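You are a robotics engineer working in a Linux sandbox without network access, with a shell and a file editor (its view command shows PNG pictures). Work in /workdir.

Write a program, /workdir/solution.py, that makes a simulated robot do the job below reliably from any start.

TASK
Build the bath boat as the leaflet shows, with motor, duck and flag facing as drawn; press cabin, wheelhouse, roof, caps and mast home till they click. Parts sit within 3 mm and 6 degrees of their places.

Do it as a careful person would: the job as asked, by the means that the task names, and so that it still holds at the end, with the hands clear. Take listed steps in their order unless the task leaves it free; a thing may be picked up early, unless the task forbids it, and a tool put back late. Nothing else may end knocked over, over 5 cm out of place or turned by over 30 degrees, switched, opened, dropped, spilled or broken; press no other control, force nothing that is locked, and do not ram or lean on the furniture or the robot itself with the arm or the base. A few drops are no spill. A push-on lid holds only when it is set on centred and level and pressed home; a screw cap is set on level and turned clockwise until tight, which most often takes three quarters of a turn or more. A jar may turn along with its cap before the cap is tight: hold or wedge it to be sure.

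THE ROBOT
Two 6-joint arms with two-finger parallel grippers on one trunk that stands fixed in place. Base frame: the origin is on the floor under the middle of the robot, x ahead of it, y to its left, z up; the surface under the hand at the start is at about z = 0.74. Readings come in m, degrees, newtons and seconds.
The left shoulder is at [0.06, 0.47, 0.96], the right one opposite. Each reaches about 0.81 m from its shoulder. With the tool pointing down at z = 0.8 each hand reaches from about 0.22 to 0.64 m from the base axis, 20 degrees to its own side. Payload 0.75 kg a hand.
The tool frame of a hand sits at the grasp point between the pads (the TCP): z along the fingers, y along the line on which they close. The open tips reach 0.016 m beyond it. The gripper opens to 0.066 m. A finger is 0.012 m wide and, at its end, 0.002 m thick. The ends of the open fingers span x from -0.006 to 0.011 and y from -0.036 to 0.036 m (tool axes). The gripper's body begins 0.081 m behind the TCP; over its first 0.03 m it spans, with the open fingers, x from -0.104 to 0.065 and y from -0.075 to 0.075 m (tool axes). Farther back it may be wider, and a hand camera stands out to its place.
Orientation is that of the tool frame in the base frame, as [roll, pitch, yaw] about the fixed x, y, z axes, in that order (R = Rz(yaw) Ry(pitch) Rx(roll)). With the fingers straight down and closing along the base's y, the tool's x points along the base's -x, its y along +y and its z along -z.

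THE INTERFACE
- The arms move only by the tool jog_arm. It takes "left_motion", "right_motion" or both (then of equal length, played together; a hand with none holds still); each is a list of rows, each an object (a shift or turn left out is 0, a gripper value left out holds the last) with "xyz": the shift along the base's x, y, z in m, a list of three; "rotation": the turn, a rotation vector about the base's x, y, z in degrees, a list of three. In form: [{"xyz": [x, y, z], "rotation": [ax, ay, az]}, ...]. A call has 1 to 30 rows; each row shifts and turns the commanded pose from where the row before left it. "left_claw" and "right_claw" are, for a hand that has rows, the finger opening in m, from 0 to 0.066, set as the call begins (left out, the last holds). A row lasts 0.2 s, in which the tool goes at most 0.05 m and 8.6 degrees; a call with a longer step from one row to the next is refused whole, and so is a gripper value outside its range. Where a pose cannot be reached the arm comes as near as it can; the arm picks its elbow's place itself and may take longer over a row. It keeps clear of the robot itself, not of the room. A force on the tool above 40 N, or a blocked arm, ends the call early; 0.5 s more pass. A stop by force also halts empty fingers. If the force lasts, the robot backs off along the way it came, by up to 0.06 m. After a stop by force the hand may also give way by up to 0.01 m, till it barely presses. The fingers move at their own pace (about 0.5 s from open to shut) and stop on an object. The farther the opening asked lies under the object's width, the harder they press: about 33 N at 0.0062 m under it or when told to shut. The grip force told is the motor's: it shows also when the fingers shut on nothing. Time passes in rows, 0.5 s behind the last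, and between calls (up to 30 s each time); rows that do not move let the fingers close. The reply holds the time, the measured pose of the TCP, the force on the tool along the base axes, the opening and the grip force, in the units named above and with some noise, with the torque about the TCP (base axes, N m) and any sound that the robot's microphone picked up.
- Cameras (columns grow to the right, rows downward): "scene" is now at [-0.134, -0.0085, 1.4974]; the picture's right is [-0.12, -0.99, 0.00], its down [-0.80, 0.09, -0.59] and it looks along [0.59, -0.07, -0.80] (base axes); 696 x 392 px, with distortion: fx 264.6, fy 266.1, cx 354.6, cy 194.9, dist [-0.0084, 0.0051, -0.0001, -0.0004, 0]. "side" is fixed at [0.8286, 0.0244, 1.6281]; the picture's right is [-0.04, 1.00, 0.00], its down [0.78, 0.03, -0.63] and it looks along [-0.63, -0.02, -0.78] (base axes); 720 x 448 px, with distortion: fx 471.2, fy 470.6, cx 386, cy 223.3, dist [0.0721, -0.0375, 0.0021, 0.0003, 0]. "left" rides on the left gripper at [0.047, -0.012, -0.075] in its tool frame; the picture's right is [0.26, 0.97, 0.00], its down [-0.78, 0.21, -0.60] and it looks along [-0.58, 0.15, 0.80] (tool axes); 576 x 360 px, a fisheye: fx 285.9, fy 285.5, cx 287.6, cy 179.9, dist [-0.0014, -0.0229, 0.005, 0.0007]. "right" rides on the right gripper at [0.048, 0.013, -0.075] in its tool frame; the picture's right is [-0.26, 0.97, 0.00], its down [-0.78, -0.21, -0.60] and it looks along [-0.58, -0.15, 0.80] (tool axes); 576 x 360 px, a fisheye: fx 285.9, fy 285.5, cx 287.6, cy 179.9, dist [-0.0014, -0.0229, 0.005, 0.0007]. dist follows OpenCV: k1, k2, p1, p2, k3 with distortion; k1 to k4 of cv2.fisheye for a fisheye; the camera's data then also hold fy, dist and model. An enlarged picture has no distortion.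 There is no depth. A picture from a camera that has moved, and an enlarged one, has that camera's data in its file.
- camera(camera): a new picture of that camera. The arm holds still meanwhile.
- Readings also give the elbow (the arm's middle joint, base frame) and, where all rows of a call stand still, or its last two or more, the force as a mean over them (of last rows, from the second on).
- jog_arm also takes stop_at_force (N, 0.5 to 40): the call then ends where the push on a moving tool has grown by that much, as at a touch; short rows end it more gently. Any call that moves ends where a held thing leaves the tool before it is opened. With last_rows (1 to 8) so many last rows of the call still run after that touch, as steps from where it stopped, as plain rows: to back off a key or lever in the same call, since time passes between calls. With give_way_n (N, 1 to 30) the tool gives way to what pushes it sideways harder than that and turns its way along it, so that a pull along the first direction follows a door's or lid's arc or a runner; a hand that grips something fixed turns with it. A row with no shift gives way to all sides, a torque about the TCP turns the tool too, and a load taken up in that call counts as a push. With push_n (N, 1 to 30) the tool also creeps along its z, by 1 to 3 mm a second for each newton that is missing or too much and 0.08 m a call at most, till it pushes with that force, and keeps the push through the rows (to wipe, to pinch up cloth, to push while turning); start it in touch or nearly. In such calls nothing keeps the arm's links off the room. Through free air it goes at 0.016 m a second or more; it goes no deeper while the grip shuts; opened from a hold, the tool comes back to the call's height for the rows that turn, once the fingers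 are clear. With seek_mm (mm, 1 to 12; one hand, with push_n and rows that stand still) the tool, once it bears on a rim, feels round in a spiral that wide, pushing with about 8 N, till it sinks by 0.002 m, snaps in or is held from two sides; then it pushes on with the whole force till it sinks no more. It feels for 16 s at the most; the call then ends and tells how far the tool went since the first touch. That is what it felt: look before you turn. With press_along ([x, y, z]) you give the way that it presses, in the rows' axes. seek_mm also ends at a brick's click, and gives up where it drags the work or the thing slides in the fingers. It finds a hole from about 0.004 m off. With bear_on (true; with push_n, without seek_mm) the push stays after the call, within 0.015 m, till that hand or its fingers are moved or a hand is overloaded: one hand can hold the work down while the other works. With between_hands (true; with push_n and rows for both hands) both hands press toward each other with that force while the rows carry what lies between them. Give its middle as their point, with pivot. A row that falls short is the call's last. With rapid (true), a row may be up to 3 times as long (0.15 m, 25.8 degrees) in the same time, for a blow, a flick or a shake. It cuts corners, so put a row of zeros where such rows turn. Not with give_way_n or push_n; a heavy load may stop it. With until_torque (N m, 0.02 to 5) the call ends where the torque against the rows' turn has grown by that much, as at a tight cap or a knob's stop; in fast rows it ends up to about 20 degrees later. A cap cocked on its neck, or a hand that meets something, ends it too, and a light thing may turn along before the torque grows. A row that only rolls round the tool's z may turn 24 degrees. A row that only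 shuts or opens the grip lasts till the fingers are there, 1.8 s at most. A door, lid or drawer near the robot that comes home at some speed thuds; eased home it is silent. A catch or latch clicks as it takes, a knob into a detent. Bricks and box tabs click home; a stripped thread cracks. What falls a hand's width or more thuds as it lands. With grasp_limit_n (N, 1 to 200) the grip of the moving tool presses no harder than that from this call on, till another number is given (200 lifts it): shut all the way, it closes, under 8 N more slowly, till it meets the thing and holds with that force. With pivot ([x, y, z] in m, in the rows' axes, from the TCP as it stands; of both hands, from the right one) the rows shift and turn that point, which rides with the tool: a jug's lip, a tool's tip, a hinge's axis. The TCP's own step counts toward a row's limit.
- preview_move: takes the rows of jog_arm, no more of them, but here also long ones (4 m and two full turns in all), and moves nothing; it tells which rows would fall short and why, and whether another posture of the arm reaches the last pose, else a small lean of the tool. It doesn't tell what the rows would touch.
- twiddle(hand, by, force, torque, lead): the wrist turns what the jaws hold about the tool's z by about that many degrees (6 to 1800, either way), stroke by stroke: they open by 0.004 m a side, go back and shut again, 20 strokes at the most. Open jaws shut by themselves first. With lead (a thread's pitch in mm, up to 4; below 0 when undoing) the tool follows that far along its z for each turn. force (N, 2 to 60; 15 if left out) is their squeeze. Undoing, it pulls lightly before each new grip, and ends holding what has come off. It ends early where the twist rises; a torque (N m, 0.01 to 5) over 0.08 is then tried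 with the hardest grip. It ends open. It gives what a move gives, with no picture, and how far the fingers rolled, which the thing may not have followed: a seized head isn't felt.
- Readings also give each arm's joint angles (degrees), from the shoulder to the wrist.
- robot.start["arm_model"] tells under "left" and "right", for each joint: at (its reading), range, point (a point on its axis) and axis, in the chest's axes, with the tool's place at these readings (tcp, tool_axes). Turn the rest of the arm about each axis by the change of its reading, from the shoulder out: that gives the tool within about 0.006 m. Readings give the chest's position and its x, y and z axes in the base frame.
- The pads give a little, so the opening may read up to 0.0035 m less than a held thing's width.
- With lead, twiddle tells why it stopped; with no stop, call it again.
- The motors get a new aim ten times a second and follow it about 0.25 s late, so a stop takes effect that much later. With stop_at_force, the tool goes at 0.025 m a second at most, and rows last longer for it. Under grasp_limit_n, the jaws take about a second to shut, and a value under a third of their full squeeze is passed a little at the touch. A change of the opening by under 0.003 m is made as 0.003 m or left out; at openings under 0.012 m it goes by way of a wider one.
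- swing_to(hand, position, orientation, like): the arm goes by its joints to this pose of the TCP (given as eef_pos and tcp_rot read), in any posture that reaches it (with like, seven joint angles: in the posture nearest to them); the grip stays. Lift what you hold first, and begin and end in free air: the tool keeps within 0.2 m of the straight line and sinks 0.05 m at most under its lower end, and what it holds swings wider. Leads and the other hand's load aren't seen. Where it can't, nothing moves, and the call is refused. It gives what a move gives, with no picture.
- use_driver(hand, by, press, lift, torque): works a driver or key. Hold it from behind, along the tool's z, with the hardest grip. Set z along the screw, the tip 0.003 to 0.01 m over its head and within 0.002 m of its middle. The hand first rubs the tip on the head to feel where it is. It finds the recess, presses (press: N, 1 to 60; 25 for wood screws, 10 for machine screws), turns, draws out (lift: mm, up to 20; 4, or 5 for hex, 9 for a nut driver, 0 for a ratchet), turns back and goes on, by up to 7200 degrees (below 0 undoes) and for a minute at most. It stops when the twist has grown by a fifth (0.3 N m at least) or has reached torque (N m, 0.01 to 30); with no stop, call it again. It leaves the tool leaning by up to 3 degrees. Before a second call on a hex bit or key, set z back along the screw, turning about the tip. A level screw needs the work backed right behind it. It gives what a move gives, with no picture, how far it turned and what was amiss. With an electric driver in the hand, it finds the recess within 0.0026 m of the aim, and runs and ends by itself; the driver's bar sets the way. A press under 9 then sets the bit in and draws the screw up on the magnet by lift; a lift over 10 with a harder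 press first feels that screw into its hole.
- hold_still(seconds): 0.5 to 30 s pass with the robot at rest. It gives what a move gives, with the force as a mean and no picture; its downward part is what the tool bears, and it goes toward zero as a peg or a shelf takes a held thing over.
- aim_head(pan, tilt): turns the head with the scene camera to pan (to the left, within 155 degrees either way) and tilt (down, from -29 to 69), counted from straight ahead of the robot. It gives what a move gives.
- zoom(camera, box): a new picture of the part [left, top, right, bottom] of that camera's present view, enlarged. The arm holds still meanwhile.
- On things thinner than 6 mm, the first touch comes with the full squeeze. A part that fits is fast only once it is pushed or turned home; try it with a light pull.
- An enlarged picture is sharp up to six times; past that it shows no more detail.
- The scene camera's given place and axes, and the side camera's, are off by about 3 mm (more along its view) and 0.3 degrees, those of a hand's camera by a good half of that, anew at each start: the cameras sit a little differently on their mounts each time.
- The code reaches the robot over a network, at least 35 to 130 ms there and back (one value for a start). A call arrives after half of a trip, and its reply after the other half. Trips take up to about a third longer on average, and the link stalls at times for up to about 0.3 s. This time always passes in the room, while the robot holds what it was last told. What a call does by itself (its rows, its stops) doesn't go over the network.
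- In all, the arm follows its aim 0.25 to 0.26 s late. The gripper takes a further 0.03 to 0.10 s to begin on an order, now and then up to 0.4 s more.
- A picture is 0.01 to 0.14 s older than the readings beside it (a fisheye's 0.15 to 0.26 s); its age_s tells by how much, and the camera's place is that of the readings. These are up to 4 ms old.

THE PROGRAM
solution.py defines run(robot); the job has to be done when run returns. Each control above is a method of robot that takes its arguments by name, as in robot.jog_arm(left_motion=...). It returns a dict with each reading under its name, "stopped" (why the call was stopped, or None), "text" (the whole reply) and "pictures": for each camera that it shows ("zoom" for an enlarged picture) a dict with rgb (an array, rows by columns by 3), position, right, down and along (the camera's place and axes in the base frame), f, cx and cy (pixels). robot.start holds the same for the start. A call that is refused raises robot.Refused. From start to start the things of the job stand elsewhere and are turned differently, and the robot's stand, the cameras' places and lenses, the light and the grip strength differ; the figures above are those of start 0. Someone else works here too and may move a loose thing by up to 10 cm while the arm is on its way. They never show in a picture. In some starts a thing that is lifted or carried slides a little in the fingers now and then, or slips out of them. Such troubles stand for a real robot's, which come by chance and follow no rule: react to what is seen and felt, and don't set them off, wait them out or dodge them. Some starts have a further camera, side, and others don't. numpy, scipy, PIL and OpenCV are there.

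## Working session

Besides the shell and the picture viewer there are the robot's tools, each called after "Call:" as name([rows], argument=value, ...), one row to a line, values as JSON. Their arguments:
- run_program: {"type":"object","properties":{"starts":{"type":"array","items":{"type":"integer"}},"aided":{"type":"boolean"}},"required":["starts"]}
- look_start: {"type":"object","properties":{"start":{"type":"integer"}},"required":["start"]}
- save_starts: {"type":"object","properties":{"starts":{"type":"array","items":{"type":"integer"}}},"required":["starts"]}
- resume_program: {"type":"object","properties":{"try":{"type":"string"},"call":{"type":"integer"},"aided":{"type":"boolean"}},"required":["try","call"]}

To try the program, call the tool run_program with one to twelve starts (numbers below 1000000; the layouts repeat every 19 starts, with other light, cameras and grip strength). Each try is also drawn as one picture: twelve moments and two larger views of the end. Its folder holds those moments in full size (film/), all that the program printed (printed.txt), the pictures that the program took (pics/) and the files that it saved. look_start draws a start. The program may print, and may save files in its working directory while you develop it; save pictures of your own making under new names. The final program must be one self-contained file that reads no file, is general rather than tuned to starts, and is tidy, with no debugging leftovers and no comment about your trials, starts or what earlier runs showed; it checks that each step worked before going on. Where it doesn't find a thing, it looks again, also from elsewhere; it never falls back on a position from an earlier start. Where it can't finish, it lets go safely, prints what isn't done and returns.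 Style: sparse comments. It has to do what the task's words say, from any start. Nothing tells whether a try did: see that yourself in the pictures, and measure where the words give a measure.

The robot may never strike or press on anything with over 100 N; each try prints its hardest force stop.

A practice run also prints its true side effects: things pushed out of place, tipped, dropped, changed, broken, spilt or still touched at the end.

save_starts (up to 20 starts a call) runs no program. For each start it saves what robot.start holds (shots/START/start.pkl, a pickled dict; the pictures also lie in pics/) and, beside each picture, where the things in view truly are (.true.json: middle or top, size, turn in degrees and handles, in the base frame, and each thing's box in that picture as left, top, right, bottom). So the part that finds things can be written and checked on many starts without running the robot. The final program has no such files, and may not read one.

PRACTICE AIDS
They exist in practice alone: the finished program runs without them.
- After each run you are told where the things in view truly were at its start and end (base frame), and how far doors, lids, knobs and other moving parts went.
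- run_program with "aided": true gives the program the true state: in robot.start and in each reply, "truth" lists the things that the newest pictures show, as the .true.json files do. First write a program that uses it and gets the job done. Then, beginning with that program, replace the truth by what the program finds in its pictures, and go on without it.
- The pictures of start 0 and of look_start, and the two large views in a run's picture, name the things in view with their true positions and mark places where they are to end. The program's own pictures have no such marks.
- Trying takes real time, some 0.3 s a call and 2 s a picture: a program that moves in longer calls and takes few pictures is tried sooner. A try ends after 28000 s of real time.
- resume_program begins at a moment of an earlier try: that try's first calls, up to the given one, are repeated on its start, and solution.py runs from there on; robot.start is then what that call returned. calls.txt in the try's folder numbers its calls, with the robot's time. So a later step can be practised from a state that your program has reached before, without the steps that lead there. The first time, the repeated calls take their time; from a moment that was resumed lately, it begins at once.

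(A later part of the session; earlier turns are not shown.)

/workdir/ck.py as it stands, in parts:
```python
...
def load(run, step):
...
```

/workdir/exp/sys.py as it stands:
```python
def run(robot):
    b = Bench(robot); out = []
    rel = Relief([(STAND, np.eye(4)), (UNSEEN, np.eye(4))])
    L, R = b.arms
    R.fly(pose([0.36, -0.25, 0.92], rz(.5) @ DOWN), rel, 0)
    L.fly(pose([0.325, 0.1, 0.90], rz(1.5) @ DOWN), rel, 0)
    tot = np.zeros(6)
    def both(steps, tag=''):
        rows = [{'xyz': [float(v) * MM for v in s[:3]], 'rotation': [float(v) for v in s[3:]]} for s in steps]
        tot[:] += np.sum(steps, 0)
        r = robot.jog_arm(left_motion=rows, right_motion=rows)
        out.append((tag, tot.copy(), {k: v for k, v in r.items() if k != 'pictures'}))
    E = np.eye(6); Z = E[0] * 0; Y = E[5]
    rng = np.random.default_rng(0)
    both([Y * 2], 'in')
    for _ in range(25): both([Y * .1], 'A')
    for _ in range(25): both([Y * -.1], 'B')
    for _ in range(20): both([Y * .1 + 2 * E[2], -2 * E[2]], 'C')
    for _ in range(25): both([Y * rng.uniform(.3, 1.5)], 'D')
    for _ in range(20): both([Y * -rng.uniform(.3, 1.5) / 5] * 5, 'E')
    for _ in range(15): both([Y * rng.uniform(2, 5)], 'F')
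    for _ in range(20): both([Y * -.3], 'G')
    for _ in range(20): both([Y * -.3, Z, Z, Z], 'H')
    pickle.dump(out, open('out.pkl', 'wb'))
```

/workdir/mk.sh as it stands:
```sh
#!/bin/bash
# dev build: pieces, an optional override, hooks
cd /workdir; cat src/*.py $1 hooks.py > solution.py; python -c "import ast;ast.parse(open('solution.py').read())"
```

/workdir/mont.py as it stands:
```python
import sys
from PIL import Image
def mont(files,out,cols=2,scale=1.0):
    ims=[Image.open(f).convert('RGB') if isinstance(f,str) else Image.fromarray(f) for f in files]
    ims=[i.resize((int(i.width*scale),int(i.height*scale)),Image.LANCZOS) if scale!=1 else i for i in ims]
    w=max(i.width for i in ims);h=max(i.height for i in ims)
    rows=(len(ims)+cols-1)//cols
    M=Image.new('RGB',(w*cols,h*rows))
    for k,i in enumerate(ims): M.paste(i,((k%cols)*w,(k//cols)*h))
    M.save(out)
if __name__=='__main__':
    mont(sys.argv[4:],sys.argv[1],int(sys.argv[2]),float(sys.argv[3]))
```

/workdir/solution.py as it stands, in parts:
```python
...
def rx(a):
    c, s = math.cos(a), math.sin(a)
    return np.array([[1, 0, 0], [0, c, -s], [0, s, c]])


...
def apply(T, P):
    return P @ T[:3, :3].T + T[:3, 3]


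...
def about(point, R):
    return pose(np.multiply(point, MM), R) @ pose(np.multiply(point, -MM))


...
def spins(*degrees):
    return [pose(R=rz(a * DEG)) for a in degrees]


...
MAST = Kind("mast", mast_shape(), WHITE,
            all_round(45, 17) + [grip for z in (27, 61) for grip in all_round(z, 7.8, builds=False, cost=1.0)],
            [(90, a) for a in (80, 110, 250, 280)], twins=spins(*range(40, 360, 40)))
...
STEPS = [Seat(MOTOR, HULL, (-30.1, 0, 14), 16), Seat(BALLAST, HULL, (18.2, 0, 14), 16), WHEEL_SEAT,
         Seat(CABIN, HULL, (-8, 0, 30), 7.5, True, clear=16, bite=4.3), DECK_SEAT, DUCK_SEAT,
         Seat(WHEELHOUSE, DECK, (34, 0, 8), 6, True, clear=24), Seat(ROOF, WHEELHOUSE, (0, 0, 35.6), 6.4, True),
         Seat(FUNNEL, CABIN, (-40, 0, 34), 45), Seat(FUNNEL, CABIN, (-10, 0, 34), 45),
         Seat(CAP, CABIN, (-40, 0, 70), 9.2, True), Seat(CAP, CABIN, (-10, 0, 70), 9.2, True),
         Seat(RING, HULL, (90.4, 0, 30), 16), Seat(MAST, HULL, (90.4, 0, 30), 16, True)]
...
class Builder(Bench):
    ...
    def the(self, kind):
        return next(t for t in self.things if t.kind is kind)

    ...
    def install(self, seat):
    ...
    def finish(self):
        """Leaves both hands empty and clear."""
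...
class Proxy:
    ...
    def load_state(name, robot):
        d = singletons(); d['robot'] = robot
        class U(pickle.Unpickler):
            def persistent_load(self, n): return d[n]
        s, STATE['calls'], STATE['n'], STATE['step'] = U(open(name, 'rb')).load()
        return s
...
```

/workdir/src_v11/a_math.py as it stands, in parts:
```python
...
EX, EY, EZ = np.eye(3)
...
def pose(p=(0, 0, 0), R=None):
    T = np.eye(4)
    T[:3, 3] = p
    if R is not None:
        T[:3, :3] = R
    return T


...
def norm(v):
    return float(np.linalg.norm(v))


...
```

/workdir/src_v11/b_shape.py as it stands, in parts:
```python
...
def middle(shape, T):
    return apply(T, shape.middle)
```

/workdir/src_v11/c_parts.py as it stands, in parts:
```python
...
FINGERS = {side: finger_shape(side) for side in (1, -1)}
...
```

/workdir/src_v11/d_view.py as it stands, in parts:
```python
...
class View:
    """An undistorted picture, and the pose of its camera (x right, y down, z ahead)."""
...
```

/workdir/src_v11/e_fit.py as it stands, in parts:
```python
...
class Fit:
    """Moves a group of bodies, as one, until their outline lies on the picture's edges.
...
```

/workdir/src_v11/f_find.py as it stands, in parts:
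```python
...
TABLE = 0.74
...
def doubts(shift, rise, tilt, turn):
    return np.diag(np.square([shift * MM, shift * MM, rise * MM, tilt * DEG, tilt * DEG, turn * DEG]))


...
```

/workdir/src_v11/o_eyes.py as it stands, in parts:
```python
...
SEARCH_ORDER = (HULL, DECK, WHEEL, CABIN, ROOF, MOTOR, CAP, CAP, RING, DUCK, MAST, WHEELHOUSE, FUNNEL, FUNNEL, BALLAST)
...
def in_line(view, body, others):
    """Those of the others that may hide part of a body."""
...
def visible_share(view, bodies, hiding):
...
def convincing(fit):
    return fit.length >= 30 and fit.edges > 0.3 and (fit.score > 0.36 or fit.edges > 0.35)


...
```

View /workdir/t.png

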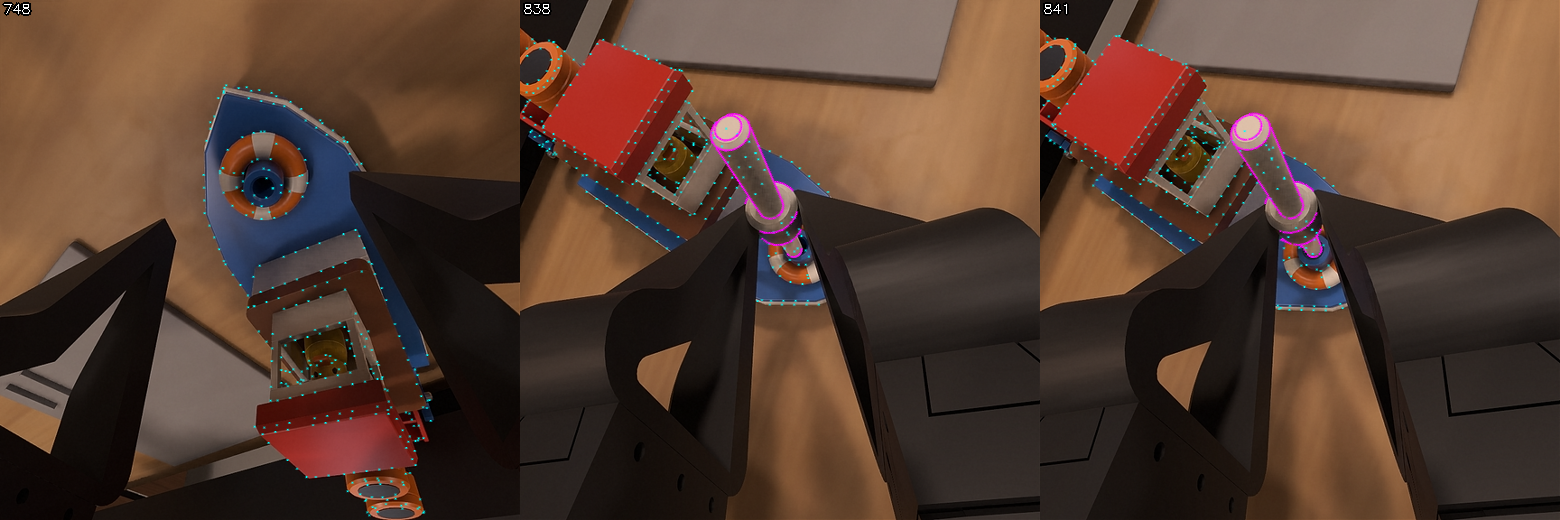

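```bash
cd /workdir && ls exp runs/043_start109/ck* | tr '\n' ' '; echo; cat ck.py; sed -n 80,200p hooks.py | grep -n -i -B1 -A14 "ck\|resume" | head -90; cat src/l_belief.py | sed -n 1,138p
```

```text
runs/043_start109/ck00.pkl runs/043_start109/ck01.pkl runs/043_start109/ck02.pkl runs/043_start109/ck03.pkl runs/043_start109/ck04.pkl runs/043_start109/ck05.pkl runs/043_start109/ck06.pkl runs/043_start109/ck07.pkl runs/043_start109/ck08.pkl runs/043_start109/ck09.pkl runs/043_start109/ck10.pkl runs/043_start109/ck11.pkl runs/043_start109/ck12.pkl runs/043_start109/ck13.pkl  exp: all.py bench.py collect.py creep.py ctl.py e_fit_old.py ends.py ik.py limit.py pmodels.py redo.py rig.py still.py survey.py sys.py tiny.py tour.py tow.py wheel.py 
import pickle, sys, os, glob, numpy as np
G = {'__name__': 'sol'}
src = ''.join(open(f).read() for f in sorted(glob.glob('/workdir/src/*.py')))
exec(compile(src, 'sol', 'exec'), G); globals().update({k: v for k, v in G.items() if not k.startswith('__')})
np.set_printoptions(precision=2, suppress=True, linewidth=200)
def load(run, step):
    d = {'robot': None}
    for n, v in G.items():
        d[n] = v
        if isinstance(v, Kind): d[n + '.shape'] = v.shape
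    for i, v in enumerate(BOARDS): d[f'B{i}'] = v; d[f'B{i}.shape'] = v.shape
    class U(pickle.Unpickler):
        def persistent_load(self, n): return d[n]
    return U(open(f'/workdir/runs/{run}/ck{step:02d}.pkl', 'rb')).load()[0]
14-    wrap_method(Builder, 'next_move', after_plan)
15:    wrap_method(Builder, 'pick', None, lambda s, p, m: log('PICK', p.name))
16-    wrap_method(Builder, 'insert', lambda s, r, p, *a: log('PUT done, snapped', p.snapped), lambda s, p, m, seat: log('PUT', p.name))
17-    wrap_method(Builder, 'set_down', None, lambda s, p, m: log('SETDOWN', p.name))
18-    wrap_method(Builder, 'tow', lambda s, r, rel: log('TOW done', r), lambda s, rel: log('TOW', np.round(s.hull.middle, 3).tolist()))
19-    wrap_method(Builder, 'berth', lambda s, r: log('BERTH done', np.round(s.hull.middle, 3).tolist()), lambda s: log('BERTH'))
20-    wrap_method(Builder, 'let_go', None, lambda s: log('LETGO'))
21-    wrap_method(Builder, 'dragged', None, lambda s, pl: log('  DRAG', np.round(pl.offset / MM, 1).tolist()))
22-    wrap_method(Builder, 'sits', lambda s, r, p, seat, play=0: log('SITS', p.name, r, *mmdeg(s.misfit(p, seat))))
23-    wrap_method(Builder, 'install', lambda s, r, seat: STATE.setdefault('done', []).append(seat.kind.name))
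24-    wrap_method(Placing, '__init__', lambda s, r, *a: STATE.update(placing=s))
25-    wrap_method(Builder, 'release', None, lambda s, pl: (log(f'  RELEASE at {pl.height * 1000:.1f}'), STATE.update(placing=None)))
26-    def hh(s): return f"h {STATE['placing'].height * 1000:.1f}" if STATE.get('placing') and s.held else ''
27-    def lateral(s): return mmdeg(np.r_[STATE['placing'].offset, s.miss(*STATE['placing'].aim(0), s.tool.q)[0][3:]])
28-    def after_steer(s, r, goal, point=np.zeros(3), *a, **k):
29-        if r: log('      miss', *mmdeg(s.miss(goal, point, s.tool.q)[0]), hh(s))
30-    wrap_method(Arm, 'steer', after_steer)
31:    wrap_method(Arm, 'press', lambda s, r, f: log(f'  press {f}', np.round(s.force, 1).tolist(), hh(s), lateral(s), f'w{s.width * 1000:.1f}', 'CLICK' * s.clicked))
32:    wrap_method(Arm, 'shake', lambda s, r, p, f: log(f'  shake {f}', np.round(s.force).tolist(), hh(s), lateral(s), 'CLICK' * s.clicked))
33-    wrap_method(Builder, 'engage', lambda s, r, pl: log('  ENGAGED aside', pl.aside / MM), lambda s, pl: log(f'  ENGAGE entry {pl.entry * 1000:.1f}'))
34:    # checkpoints
35-    import io
36-    def singletons():
37-        d = {}
38-        for n, v in globals().items():
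39-            if isinstance(v, (Kind, Shape, type)) : d[n] = v
40-            if isinstance(v, Kind): d[n + '.shape'] = v.shape
41-        for i, v in enumerate(BOARDS): d[f'B{i}'] = v; d[f'B{i}.shape'] = v.shape
42-        return d
43-    def save_state(s, name):
44-        ids = {id(v): n for n, v in singletons().items()}; ids[id(s.robot)] = 'robot'
45:        class P(pickle.Pickler):
46-            def persistent_id(self, o): return ids.get(id(o))
47-        view, s.view = getattr(s, 'view', None), None
48-        with open(name, 'wb') as f: P(f).dump((s, STATE['calls'], STATE['n'], STATE.get('step')))
49-        s.view = view
50-    def load_state(name, robot):
51-        d = singletons(); d['robot'] = robot
52:        class U(pickle.Unpickler):
53-            def persistent_load(self, n): return d[n]
54-        s, STATE['calls'], STATE['n'], STATE['step'] = U(open(name, 'rb')).load()
55-        return s
56-    def before_install(s, seat):
57-        STATE['step'] = STEPS.index(seat); log(f"STEP {STATE['step']} {seat.kind.name} call {STATE['calls']}")
58:        try: save_state(s, f"ck{STATE['step']:02d}.pkl")
59:        except Exception as e: log('no checkpoint', repr(e))
60-    wrap_method(Builder, 'install', None, before_install)
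61-    def after_held(s, r, arm, part, mate=None):
62-        if arm.held and STATE.get('placing'): log('    in hand', *mmdeg(gap(inv(s.hold.grasp), arm.held.local)), 'offset', np.round(STATE['placing'].offset / MM, 1).tolist(), f"tilt {STATE['placing'].tilt / DEG:.1f}")
63-    wrap_method(Builder, 'inspect', after_held)
64-for extra in globals().get('MORE_HOOKS', []): extra()
65-_run = run
66-def run(robot):
67-    t0 = time.time()
68-    try: _run(Proxy(robot))
69:    except Exception: log(traceback.format_exc()); print(traceback.format_exc()[-700:])
70:    pickle.dump(SENDS, open('sends.pkl', 'wb'))
71-    print(f"done {len(STATE.get('done', []))} calls {STATE['calls']} looks {STATE['n']} real {time.time() - t0:.0f}s cpu {time.process_time():.0f}s")


# ---------------------------------------------------------------- what is believed to be where

def lever(p):
    """Takes a motion (shift of the origin, turn) to the same motion told at the point p."""
    M = np.eye(6)
    M[:3, 3:] = -skew(p)
    return M


class Belief:
    """A Kalman filter over the errors of all frames: the arms' joints, the cameras and the things."""

    def __init__(self):
        self.frames, self.P = [], np.zeros((0, 0))

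    def add(self, frame, doubt):
        self.frames.append(frame)
        self.P = block_diag(self.P, doubt)
        return slice(len(self.P) - 6, len(self.P))

    def shift(self, x):
        for frame in self.frames:
            frame.correct(x[frame.slot])

    def observe(self, H, residual, spread):
        gain = self.P @ H.T @ np.linalg.inv(H @ self.P @ H.T + np.diag(np.square(spread)))
        self.shift(gain @ residual)
        self.narrow(gain @ H @ self.P)

    def absorb(self, H, doubt, fit, final=True):
        gain = self.P @ H.T @ np.linalg.inv(doubt)
        self.shift(gain @ fit.change)
        if final:
            self.narrow(gain @ (doubt - np.linalg.inv(fit.information + np.linalg.inv(doubt))) @ gain.T)

    def narrow(self, gained):
        self.P -= (gained + gained.T) / 2


class Frame:
    """A pose within its parent, whose error is a shift of its pivot and a turn about that, in the parent's axes."""

    def __init__(self, belief, local, doubt, parent=None, pivot=(0, 0, 0)):
        self.belief, self.local, self.parent, self.pivot = belief, local, parent, np.array(pivot, float)
        self.slot = belief.add(self, doubt)

    @property
    def T(self):
        return self.parent.T @ self.local if self.parent else self.local

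    def own_jacobian(self):
        R = self.parent.T[:3, :3] if self.parent else np.eye(3)
        return lever(-apply(self.T, self.pivot)) @ block_diag(R, R)

    def jacobian(self):
        J = self.parent.jacobian() if self.parent else np.zeros((6, len(self.belief.P)))
        J[:, self.slot] = self.own_jacobian()
        return J

    def correct(self, error):
        p = apply(self.local, self.pivot)
        self.local = pose(p + error[:3], rot(error[3:])) @ pose(-p) @ self.local

    def relative_to(self, other):
        return lever(apply(self.T, self.pivot)) @ (self.jacobian() - (other.jacobian() if other else 0))

    def loosen(self, doubt):
        self.belief.P[self.slot, self.slot] += doubt

    def reset(self, T, doubt, parent=None):
        self.parent, self.local = parent, inv(parent.T) @ T if parent else T
        P = self.belief.P
        P[self.slot], P[:, self.slot] = 0, 0
        self.loosen(doubt)

    def hand_over(self, parent):
        T, J = self.T, self.jacobian() - (parent.jacobian() if parent else 0)
        self.parent, self.local = parent, inv(parent.T) @ T if parent else T
        A = np.eye(len(self.belief.P))
        A[self.slot] = np.linalg.solve(self.own_jacobian(), J)
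        self.belief.P = A @ self.belief.P @ A.T


class Tool(Frame):
    """A hand's true pose: the joint readings plus an offset each, on a base that stands a little off."""

    def __init__(self, belief, kin):
        self.kin, self.q, self.offsets = kin, np.zeros(6), np.zeros(6)
        base = Frame(belief, np.eye(4), doubts(2, 2, 0.5, 1), pivot=kin.shoulder)
        super().__init__(belief, np.eye(4), np.diag(np.square(np.array([1, 1.2, 1.5, 2.5, 2.5, 2.5]) * DEG)), base)

    def read(self, q):
        self.loosen(np.eye(6) * (0.035 * DEG) ** 2 * norm(q - self.q) / (30 * DEG))
        self.q = q
        self.local = self.kin.forward(q + self.offsets)

    def own_jacobian(self):
        _, axes, points = self.kin.chain(self.q + self.offsets)
        axes, points = axes @ self.parent.T[:3, :3].T, apply(self.parent.T, points)
        return np.vstack([np.cross(points, axes).T, axes.T])

    def correct(self, error):
        self.offsets = self.offsets + error
        self.local = self.kin.forward(self.q + self.offsets)

    def at(self, q):
        return self.parent.T @ self.kin.forward(q + self.offsets)

    def joints_for(self, T):
        return self.kin.solve(inv(self.parent.T) @ T) - self.offsets


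class Thing(Frame):
    """known: it is where it is believed to be. placed: it has been seen at all. sure: no twin pose is likelier."""

    def __init__(self, belief, kind):
        super().__init__(belief, np.eye(4), np.eye(6), pivot=kind.shape.middle)
        self.kind, self.shape, self.name = kind, kind.shape, kind.name
        self.known = self.placed = self.sure = self.doubted = self.rested = self.built = self.snapped = False
        self.wrong, self.facing, self.missed = [], 0.0, False

    def rides_on(self, other):
        return self.parent is other or (isinstance(self.parent, Thing) and self.parent.rides_on(other))

    def loosen(self, doubt):
        axis = self.local[:3, 2] * (self.kind.folds == 24)
        keep = block_diag(np.eye(3), np.eye(3) - np.outer(axis, axis))
        super().loosen(keep @ doubt @ keep)

    @property
    def body(self):
        return self.shape, self.T

    @property
    def middle(self):
        return middle(self.shape, self.T)
```

```bash
cd /workdir && grep -v "jog_arm$\|zoom$" runs/042_start114/calls.txt | head -20; ls runs/042_start114/pics/*scene.png; ls runs/042_start114/
```

```text
5 11.3 s aim_head
6 11.3 s camera
344 585.5 s aim_head
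345 585.6 s camera
runs/042_start114/pics/000_scene.png
runs/042_start114/pics/007_scene.png
runs/042_start114/pics/386_scene.png
calls.txt
film
film.png
pics
printed.txt
solution.py
```

```bash
cd /workdir && cat exp/redo.py; sed -n 325,346p runs/042_start114/calls.txt | awk '{printf "%s:%s:%s  ", $1,$2,$4} END{print ""}'; ls runs/042_start114/pics/*.png | xargs -n1 basename | awk -F_ '$1>330 && $1<440' | tr '\n' ' '; grep -n "STEP 13" runs/043_start109/log.txt
```

```text
def build(self):
    self.survey(); self.caution = 0; self.berth()
    for seat in STEPS:
        if seat is DUCK_SEAT:
            good = seat.local; seat.local = good @ pose(R=rz(12 * DEG))
            self.install(seat); seat.local = good
            duck = self.the(DUCK); duck.reset(self.the(DECK).T @ good, doubts(0.6, 0.5, 1.5, 2.5), self.the(DECK)); duck.built = True
        else:
            self.install(seat)
        if seat.kind is ROOF: break
Builder.build=build
_mind = Builder.mind_duck
def mind_duck(self, placing):
    log('MIND duck retakes', self.retakes)
    _mind(self, placing)
    if self.retakes == 0:
        log('MIND did not notice; forced')
        duck = self.the(DUCK)
        duck.reset(placing.mate.T @ DUCK_SEAT.local @ pose(R=rz(12 * DEG)), doubts(0.6, 0.5, 1.5, 4), placing.mate)
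        duck.built, duck.facing = False, 0.0
        self.retakes += 1
        self.withdraw(placing, "has turned the duck")
Builder.mind_duck = mind_duck
325:551.3:jog_arm  326:551.4:zoom  327:553.2:jog_arm  328:555.0:jog_arm  329:556.9:jog_arm  330:558.3:jog_arm  331:560.3:jog_arm  332:562.1:jog_arm  333:563.8:jog_arm  334:567.0:jog_arm  335:568.8:jog_arm  336:568.9:zoom  337:570.9:jog_arm  338:573.1:jog_arm  339:574.5:jog_arm  340:576.7:jog_arm  341:577.9:jog_arm  342:579.8:jog_arm  343:584.4:jog_arm  344:585.5:aim_head  345:585.6:camera  346:585.6:zoom  
335_zoom.png 338_zoom.png 341_zoom.png 348_zoom.png 359_zoom.png 362_zoom.png 366_zoom.png 377_zoom.png 386_scene.png 387_zoom.png 388_zoom.png 389_zoom.png 390_zoom.png 391_zoom.png 392_zoom.png 393_zoom.png 394_zoom.png 395_zoom.png 396_zoom.png 397_zoom.png 398_zoom.png 399_zoom.png 400_zoom.png 401_zoom.png 404_zoom.png 407_zoom.png 414_zoom.png 418_zoom.png 423_zoom.png 434_zoom.png 437_zoom.png 1954:[734] STEP 13 mast call 734
```

```bash
cd /workdir && P=runs/042_start114/pics; python3 mont.py t.png 5 0.53 $P/{335,338,341,348,359,362,366,377,404,407,414,418,423,434,437}_zoom.png; grep -ln "load_state" exp/*.py *.py | head
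```

```text
hooks.py
sol_020.py
sol_029.py
sol_030.py
solution.py
```

View /workdir/t.png

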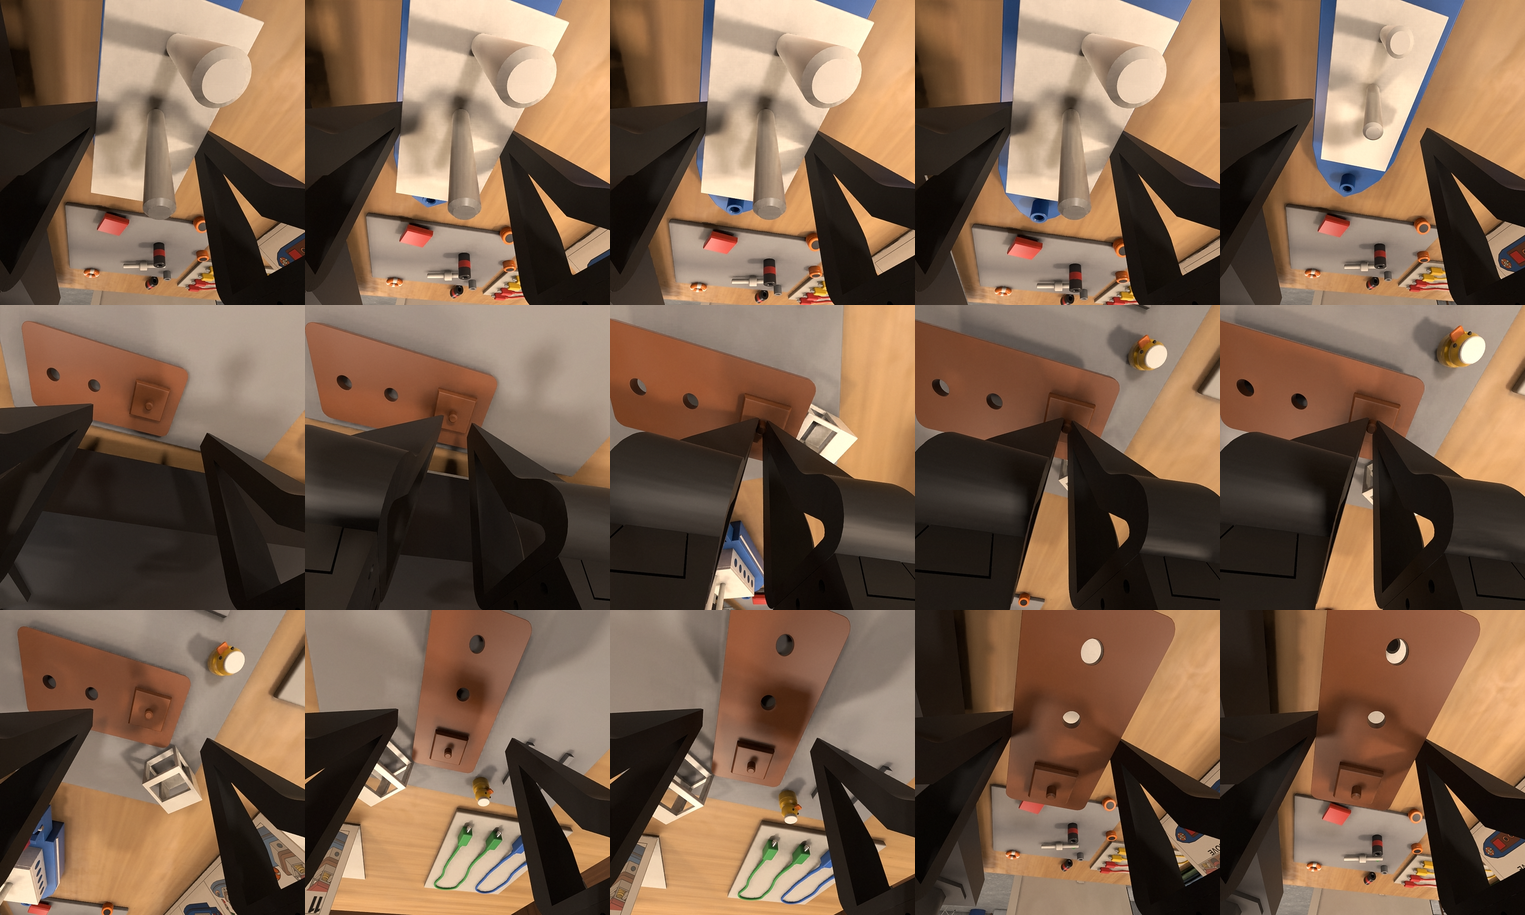

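```bash
cd /workdir && cat > exp/flip.py <<'E'
def run(robot):
    b = load_state('/workdir/runs/043_start109/ck13.pkl', robot)
    mast = b.the(MAST)
    flip = about([0, 0, 45], rx(math.pi))
    T = min((mast.T @ flip @ S for S in spins(*range(0, 360, 10))), key=lambda T: apply(T, [-0.028, 0, 0.08])[2])
    mast.local = T; mast.rested = False
    try:
        b.install(STEPS[-1])
    except Trouble as t:
        print('not done', t)
    b.finish()
E
./mk.sh exp/flip.py; grep -c . solution.py
```

```text
2386
```

Call:
resume_program(try="043_start109", call=734)

```text
start 109: the program ran to its end; ended at 1261 s after 0 calls; force stops 0; side effects: none; picture: runs/044_start109/film.png
truly, at the start (base frame, m): toy boat hull middle [0.407, -0.09, 0.763], turned 78.0 degrees; ballast weight middle [0.436, 0.375, 0.751], turned 2.0 degrees; clockwork motor middle [0.467, 0.266, 0.763], turned -89.0 degrees; paddle wheel middle [0.391, 0.115, 0.775], turned -2.0 degrees; upper deck middle [0.228, 0.257, 0.759], turned -89.0 degrees; duck captain middle [0.281, 0.157, 0.761], turned 89.0 degrees; boat funnel middle [0.352, -0.263, 0.766], turned 60.0 degrees; boat funnel middle [0.449, -0.497, 0.766], turned 45.0 degrees; toy life ring middle [0.328, -0.512, 0.752], turned 28.0 degrees; boat cabin middle [0.318, 0.259, 0.787], turned -89.0 degrees; wheelhouse middle [0.324, 0.093, 0.765], turned -57.0 degrees; wheelhouse roof middle [0.264, -0.322, 0.755], turned -67.0 degrees; funnel cap middle [0.377, -0.308, 0.754], turned -172.0 degrees; funnel cap middle [0.405, -0.261, 0.754], turned 6.0 degrees; flag mast middle [0.457, -0.354, 0.751], turned 164.0 degrees; boat parts board middle [0.324, 0.214, 0.747], turned -89.0 degrees
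truly, at the end (base frame, m): toy boat hull middle [0.33, -0.018, 0.763], turned -12.0 degrees; ballast weight middle [0.348, -0.023, 0.769], turned 180.0 degrees; clockwork motor middle [0.301, -0.012, 0.77], turned -12.0 degrees; paddle wheel middle [0.222, 0.006, 0.774], turned -12.0 degrees; upper deck middle [0.323, -0.016, 0.807], turned -12.0 degrees; duck captain middle [0.358, -0.023, 0.824], turned -14.0 degrees; boat funnel middle [0.284, -0.008, 0.822], turned -44.0 degrees; boat funnel middle [0.313, -0.015, 0.822], turned 164.0 degrees; toy life ring middle [0.419, -0.038, 0.775], turned -57.0 degrees; boat cabin middle [0.323, -0.017, 0.81], turned -12.0 degrees; wheelhouse middle [0.356, -0.023, 0.825], turned 168.0 degrees; wheelhouse roof middle [0.356, -0.023, 0.848], turned 168.0 degrees; funnel cap middle [0.313, -0.015, 0.847], turned -110.0 degrees; funnel cap middle [0.284, -0.009, 0.847], turned -73.0 degrees; flag mast middle [0.457, -0.354, 0.751], turned 164.0 degrees; bath boat leaflet middle [0.64, -0.08, 0.873], turned -90.0 degrees
me} {m.arm.name} final {m.final} cost {m.cost:.1f} lean {angle((part.T @ m.grasp)[:3, 2], -EZ) / DEG:.0f}->{angle((m.goal @ m.grasp)[:3, 2], -EZ) / DEG:.0f} w{m.width * 1000:.0f} goal", np.round(m.goal[:3, 3], 3).tolist(), 'hold' * bool(s.hold), f't {STATE["reply"]["time_s"] if "time_s" in STATE["reply"] else 0}')
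                                                                                                                                                                                                                                                                                                              ^^^^^^^^^^^^^^^^^^^^^^^^^^
TypeError: argument of type 'NoneType' is not iterable

done 0 calls 734 looks 118 real 2s cpu 3s
```

```bash
cd /workdir && sed -i "s/    mast = b.the(MAST)/    STATE['reply'] = robot.start; mast = b.the(MAST)/" exp/flip.py && ./mk.sh exp/flip.py
```

```text
(no output)
```

Call:
resume_program(try="043_start109", call=734)

```text
start 109: the program ran to its end; ended at 1617 s after 217 calls; force stops 0; side effects: none; picture: runs/045_start109/film.png
truly, at the start (base frame, m): toy boat hull middle [0.407, -0.09, 0.763], turned 78.0 degrees; ballast weight middle [0.436, 0.375, 0.751], turned 2.0 degrees; clockwork motor middle [0.467, 0.266, 0.763], turned -89.0 degrees; paddle wheel middle [0.391, 0.115, 0.775], turned -2.0 degrees; upper deck middle [0.228, 0.257, 0.759], turned -89.0 degrees; duck captain middle [0.281, 0.157, 0.761], turned 89.0 degrees; boat funnel middle [0.352, -0.263, 0.766], turned 60.0 degrees; boat funnel middle [0.449, -0.497, 0.766], turned 45.0 degrees; toy life ring middle [0.328, -0.512, 0.752], turned 28.0 degrees; boat cabin middle [0.318, 0.259, 0.787], turned -89.0 degrees; wheelhouse middle [0.324, 0.093, 0.765], turned -57.0 degrees; wheelhouse roof middle [0.264, -0.322, 0.755], turned -67.0 degrees; funnel cap middle [0.377, -0.308, 0.754], turned -172.0 degrees; funnel cap middle [0.405, -0.261, 0.754], turned 6.0 degrees; flag mast middle [0.457, -0.354, 0.751], turned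 164.0 degrees; boat parts board middle [0.324, 0.214, 0.747], turned -89.0 degrees
truly, at the end (base frame, m): toy boat hull middle [0.312, -0.019, 0.763], turned -15.0 degrees; paddle wheel middle [0.205, 0.011, 0.774], turned -15.0 degrees; upper deck middle [0.304, -0.018, 0.807], turned -17.0 degrees; duck captain middle [0.338, -0.029, 0.824], turned -19.0 degrees; boat funnel middle [0.266, -0.007, 0.822], turned -49.0 degrees; boat funnel middle [0.295, -0.015, 0.822], turned 159.0 degrees; toy life ring middle [0.399, -0.043, 0.775], turned -60.0 degrees; boat cabin middle [0.305, -0.017, 0.81], turned -15.0 degrees; wheelhouse middle [0.337, -0.028, 0.825], turned 163.0 degrees; wheelhouse roof middle [0.337, -0.028, 0.848], turned 163.0 degrees; funnel cap middle [0.295, -0.015, 0.847], turned -113.0 degrees; funnel cap middle [0.266, -0.007, 0.847], turned -77.0 degrees; flag mast middle [0.377, -0.197, 0.746], turned 22.0 degrees; boat trim board middle [0.33, -0.385, 0.752], turned -90.0 degrees; yellow plug middle [0.524, -0.459, 0.754], turned -90.0 degrees; yellow plug middle [0.524, -0.417, 0.754], turned -90.0 degrees
not done the mast is not in place (the boat has moved)
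done 0 calls 951 looks 148 real 533s cpu 37s
```

```bash
cd /workdir && d=$(ls -d runs/04[5-9]_start109 | tail -1); echo $d; grep -E "= mast|TROUBLE|turn_to|fit hull|PUT|LOSE|search" $d/log.txt | cut -c1-150 | head -70
```

```text
runs/045_start109
[739]     = mast at [0.4468, -0.3548, 0.77] yaw -79.6 tilt 96.4 sd [7.2, 7.2, 0.8] [24.0, 24.2, 0.5]
[743]     = mast at [0.442, -0.371, 0.7609] yaw 27.5 tilt 81.8 sd [0.5, 0.7, 0.6] [1.0, 2.6, 0.5]
[746]     = mast at [0.4497, -0.3567, 0.7683] yaw -95.8 tilt 93.4 sd [5.1, 5.1, 1.1] [16.9, 17.7, 0.4]
[750]     = mast at [0.4508, -0.3558, 0.7683] yaw -37.1 tilt 93.5 sd [4.0, 3.6, 1.0] [12.1, 15.7, 0.3]
[754]     = mast at [0.4514, -0.356, 0.7665] yaw -21.2 tilt 91.7 sd [2.6, 2.6, 1.0] [8.6, 9.1, 0.3]
[758]     = mast at [0.4537, -0.3531, 0.7696] yaw -36.6 tilt 97.3 sd [2.9, 2.9, 1.1] [9.5, 9.6, 0.3]
[762]     fit hull         BAD e0.02 p-1.5 n126 m3 [-1.8, 1.3, 2.3] [0.2, -0.2, 0.4]
[762]     = mast at [0.4577, -0.3552, 0.7691] yaw -30.3 tilt 94.4 sd [0.8, 0.5, 0.7] [1.7, 4.4, 0.3]
[772] PUT mast
[777]     fit hull         BAD e0.02 p-1.5 n265 m1 [0.1, 1.0, 1.0] [0.1, -0.0, -0.0]
[777]     fit hull         BAD e0.07 p-0.0 n259 m8 [-11.6, 12.4, 0.9] [-0.0, 0.1, 1.8]
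[777]     fit hull         BAD e0.07 p-0.1 n261 m1 [-6.2, 11.8, -0.3] [-0.1, -0.2, 2.3]
[777] LOSE hull
[777]     = mast at [0.4128, -0.0263, 0.8631] yaw -57.2 tilt 1.8 sd [0.4, 0.4, 0.3] [0.4, 0.3, 1.4]
[777] TROUBLE the boat has moved
[797]   search hull True [0.333, -0.023, 0.763] tilt 0
[797] PUT mast
[800]     fit hull         BAD e0.02 p-1.3 n300 m2 [-1.7, 7.3, 1.5] [0.1, 0.1, -0.3]
[800]     fit hull         BAD e0.07 p0.5 n300 m16 [-15.2, 22.9, 3.7] [0.3, -0.1, 4.9]
[800]     fit hull         BAD e0.05 p0.2 n300 m2 [-13.9, 20.6, 1.1] [-0.0, 0.0, 4.1]
[800] LOSE hull
[800]     = mast at [0.4213, -0.0301, 0.8607] yaw -72.4 tilt 0.2 sd [0.4, 0.4, 0.2] [0.4, 0.3, 1.6]
[800] TROUBLE the boat has moved
[820]   search hull True [0.334, -0.023, 0.763] tilt 0
[824]     fit hull         ok  e0.52 p1.6 n300 m0 [0.1, -0.1, -0.2] [-0.1, -0.1, 0.0]
[828]     fit hull         ok  e0.52 p1.1 n300 m1 [-0.4, -0.3, -1.0] [-0.0, 0.1, -0.1]
[839]     fit hull         ok  e0.47 p1.3 n261 m1 [0.3, -0.8, 0.4] [-0.1, -0.1, 0.1]
[839] PUT mast
[844]     fit hull         BAD e0.01 p-1.5 n300 m3 [-2.3, 4.0, 2.3] [0.3, -0.0, 0.1]
[844]     fit hull         BAD e0.05 p-0.1 n300 m11 [-7.4, 16.7, 3.5] [0.2, 0.3, 3.1]
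[844]     fit hull         BAD e0.10 p0.2 n300 m3 [-18.8, 22.4, 0.9] [-0.2, 0.3, 3.7]
[844] LOSE hull
[844]     = mast at [0.4163, -0.0268, 0.8603] yaw -71.8 tilt 0.2 sd [0.4, 0.4, 0.2] [0.4, 0.3, 1.8]
[844] TROUBLE the boat has moved
[864]   search hull True [0.334, -0.023, 0.763] tilt 0
[868]     fit hull         ok  e0.51 p1.7 n300 m0 [-0.1, 0.1, 0.3] [-0.1, -0.0, -0.0]
[872]     fit hull         ok  e0.51 p1.2 n300 m1 [-0.5, -0.7, -0.4] [-0.1, 0.1, -0.1]
[883]     fit hull         ok  e0.46 p1.3 n260 m1 [0.3, -0.5, -0.2] [-0.1, -0.1, 0.1]
[883] PUT mast
[888]     fit hull         BAD e0.03 p-1.1 n300 m7 [1.7, 6.3, 4.7] [0.6, -0.4, -0.0]
[888]     fit hull         BAD e0.02 p-0.7 n300 m5 [-10.3, 10.9, 1.5] [0.1, -0.0, -0.9]
[888]     fit hull         BAD e0.16 p0.2 n300 m6 [-32.6, 20.9, 3.7] [0.1, -0.3, 0.6]
[888] LOSE hull
[888]     = mast at [0.4144, -0.027, 0.8593] yaw -71.4 tilt 2.0 sd [0.4, 0.4, 0.3] [0.5, 0.3, 2.0]
[888] TROUBLE the boat has moved
[908]   search hull True [0.334, -0.023, 0.763] tilt 0
[912]     fit hull         ok  e0.49 p1.7 n300 m0 [-0.1, 0.0, 0.1] [0.0, -0.0, -0.0]
[916]     fit hull         ok  e0.51 p1.2 n300 m1 [-0.6, -0.6, -0.7] [-0.0, 0.1, -0.1]
[926]     fit hull         ok  e0.49 p1.4 n241 m2 [0.1, -0.7, -0.1] [-0.1, -0.1, 0.2]
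[926] PUT mast
[931]     fit hull         BAD e0.04 p-0.9 n300 m11 [-0.5, 6.8, 7.8] [0.9, 0.0, -0.0]
[931]     fit hull         BAD e0.05 p-0.4 n294 m10 [-4.2, 10.9, 7.8] [1.0, -0.4, 1.2]
[931]     fit hull         BAD e0.16 p-0.1 n300 m6 [-17.0, 17.1, 3.5] [0.5, 0.8, 1.1]
[931] LOSE hull
[931]     = mast at [0.4172, -0.0248, 0.8635] yaw -71.3 tilt 0.3 sd [0.5, 0.5, 0.3] [0.4, 0.3, 2.2]
[931] TROUBLE the boat has moved
[932] TROUBLE the mast is not in place (the boat has moved)
[949] LOSE mast
```

```bash
cd /workdir && cat ed.py && grep -n "twins" src/*.py | cut -c1-220 && git status 2>/dev/null | head -1; diff -r src src_v11 && echo same
```

```text
def sub(f,a,b):
    s=open(f).read();assert s.count(a)==1,(f,a,s.count(a));open(f,'w').write(s.replace(a,b))
def between(f,a,b,new):
    s=open(f).read();i=s.index(a);j=s.index(b,i+1) if b else len(s);open(f,'w').write(s[:i]+new+s[j:])
src/c_parts.py:207:    twins: turns after which it looks nearly the same."""
src/c_parts.py:209:    def __init__(self, name, shape, paint, grips=(), rests=((0, 0),), folds=(1, 1), flips=False, twins=()):
src/c_parts.py:212:        self.folds, self.twins, self.rolls = folds[0], twins, len(grips) >= 12
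src/c_parts.py:231:             twins=[about([0, 0, 15], ry(a * 90 * DEG) @ rz(b * math.pi)) for a in range(4) for b in (0, 1)][1:])
src/c_parts.py:241:             [(0, 0), (90, 90), (90, 270)], twins=spins(180) + [about([0, 0, 13], turn(math.pi)) for turn in (rx, ry)])
src/c_parts.py:244:            twins=spins(180))
src/c_parts.py:250:                  [(0, 0), (90, 0), (180, 0)], (4, 4), twins=[about([0, 0, 21], rx(math.pi))])
src/c_parts.py:255:           [(0, 0), (90, 0), (180, 0)], (24, 24), twins=[about([0, 0, 6.45], rx(math.pi))])
src/c_parts.py:260:            [(90, a) for a in (80, 110, 250, 280)], twins=spins(*range(40, 360, 40)))
src/f_find.py:97:        fit = best_of(view, fit, [fit.T @ turn for turn in kind.twins], doubt)
src/o_eyes.py:294:                self.check_twins(view, arm, thing, fit.others)
src/o_eyes.py:336:    def check_twins(self, view, arm, thing, others):
src/o_eyes.py:340:        rivals, down = [fit.T @ turn for turn in kind.twins], -thing.T[2, :3]
same
```

```bash
cd /workdir && export OMP_NUM_THREADS=1 OPENBLAS_NUM_THREADS=1 && cat > mast3.py <<'E'
from dev import *
kinds={k.name:k for k in SEARCH_ORDER}
flip=about([0,0,45],rx(math.pi))
SP=spins(*range(0,360,40))
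def merit(f): return f.edges+0.6*f.paint-40*max(0,TABLE-0.004-apply(f.T,MAST.shape.convex)[:,2].min())
out=[]
runs=sorted(r for r in glob.glob('runs/0*') if os.path.exists(r+'/ck13.pkl'))[-46:]
for r in runs[int(sys.argv[1])::2]:
    for f in sorted(glob.glob(r+'/look*.pkl')):
        d=pickle.load(open(f,'rb'))
        k=[i for i,t in enumerate(d['things']) if t[0]=='mast'][0]; _,T,known,built=d['things'][k]
        c=middle(MAST.shape,T); dist=norm(c-d['T'][:3,3])
        if not known or dist>0.33: continue
        state='held' if d['held']==k else 'seated' if c[2]>0.805 else 'loose'
        if state=='loose' and dist>0.17 and d['call']>60: continue
        v=View(dict(rgb=cv2.imdecode(d['jpg'],1),f=d['f'],cx=d['centre'][0]+.5,cy=d['centre'][1]+.5),d['T'])
        fingers=[(FINGERS[s],d['tool']@pose(s*d['width']/2*EY)) for s in (1,-1)]
        others=in_line(v,(MAST.shape,T),fingers+[(kinds[t[0]].shape,t[1]) for i,t in enumerate(d['things']) if i!=k and t[2]])
        if visible_share(v,[(MAST.shape,T)],others)<0.7: continue
        doubt=doubts(1.5,1.5,4,12); f0=Fit(v,[(MAST.shape,T)],doubt,others,6)
        if not convincing(f0): continue
        right=max([f0]+[Fit(v,[(MAST.shape,f0.T@S)],doubt,others,6) for S in SP[1:]],key=merit)
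        wrong=max([Fit(v,[(MAST.shape,f0.T@flip@S)],doubt,others,6) for S in SP],key=merit)
        out.append((f,state,dist,merit(f0),merit(right),merit(wrong),f0.edges,wrong.edges))
pickle.dump(out,open(f'mast3_{sys.argv[1]}.pkl','wb'))
E
(timeout 550 python3 mast3.py 0 & timeout 550 python3 mast3.py 1; wait); python3 - <<'E'
import pickle,numpy as np
o=pickle.load(open('/workdir/mast3_0.pkl','rb'))+pickle.load(open('/workdir/mast3_1.pkl','rb'))
for st in ('loose','held','seated'):
  for near in (True,False):
    a=[r for r in o if r[1]==st and (r[2]<0.2)==near]
    if not a: continue
    g=np.array([r[4]-r[5] for r in a]); print(st,'near' if near else 'far',len(a),np.percentile(g,[0,2,10,50,90]).round(2))
    for r in sorted(a,key=lambda r:r[4]-r[5])[:5]: print('    ',r[0],np.round(r[2:],2))
E
```

```text
loose near 171 [-0.31  0.06  0.29  0.54  0.72]
     runs/045_start109/look122.pkl [0.15 1.09 1.09 1.4  0.56 0.69]
     runs/045_start109/look125.pkl [0.14 1.12 1.12 1.35 0.64 0.69]
     runs/045_start109/look124.pkl [0.15 1.22 1.22 1.34 0.64 0.7 ]
     runs/038_start83/look084.pkl [0.16 1.73 1.73 1.68 0.65 0.67]
     runs/045_start109/look123.pkl [0.13 0.88 1.14 1.08 0.38 0.48]
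loose far 53 [0.01 0.04 0.15 0.41 0.57]
     runs/034_start78/look008.pkl [0.28 1.66 1.66 1.66 0.53 0.53]
     runs/038_start78/look008.pkl [0.27 1.69 1.69 1.66 0.54 0.52]
     runs/034_start77/look006.pkl [0.25 1.55 1.55 1.46 0.68 0.56]
     runs/020_start40/look008.pkl [0.28 1.65 1.65 1.56 0.54 0.52]
     runs/029_start44/look009.pkl [0.33 1.76 1.76 1.62 0.62 0.6 ]
held near 336 [-0.27 -0.2  -0.02  0.23  0.69]
     runs/045_start109/look133.pkl [0.11 0.61 0.61 0.88 0.48 0.55]
     runs/029_start53/look160.pkl [0.1  0.32 0.32 0.57 0.43 0.45]
     runs/029_start53/look157.pkl [0.1  0.33 0.33 0.57 0.41 0.45]
     runs/029_start53/look153.pkl [0.1  0.35 0.35 0.59 0.41 0.44]
     runs/045_start109/look127.pkl [0.11 0.66 0.66 0.9  0.51 0.57]
seated near 173 [-0.16 -0.12  0.05  0.19  0.48]
     runs/034_start71/look121.pkl [0.11 0.38 0.44 0.61 0.45 0.43]
     runs/029_start53/look152.pkl [0.12 0.39 0.39 0.53 0.48 0.44]
     runs/030_start53/look154.pkl [0.12 0.34 0.35 0.48 0.47 0.43]
     runs/034_start71/look120.pkl [0.13 0.38 0.38 0.5  0.44 0.41]
     runs/043_start109/look127.pkl [0.12 0.27 0.27 0.39 0.48 0.43]
```

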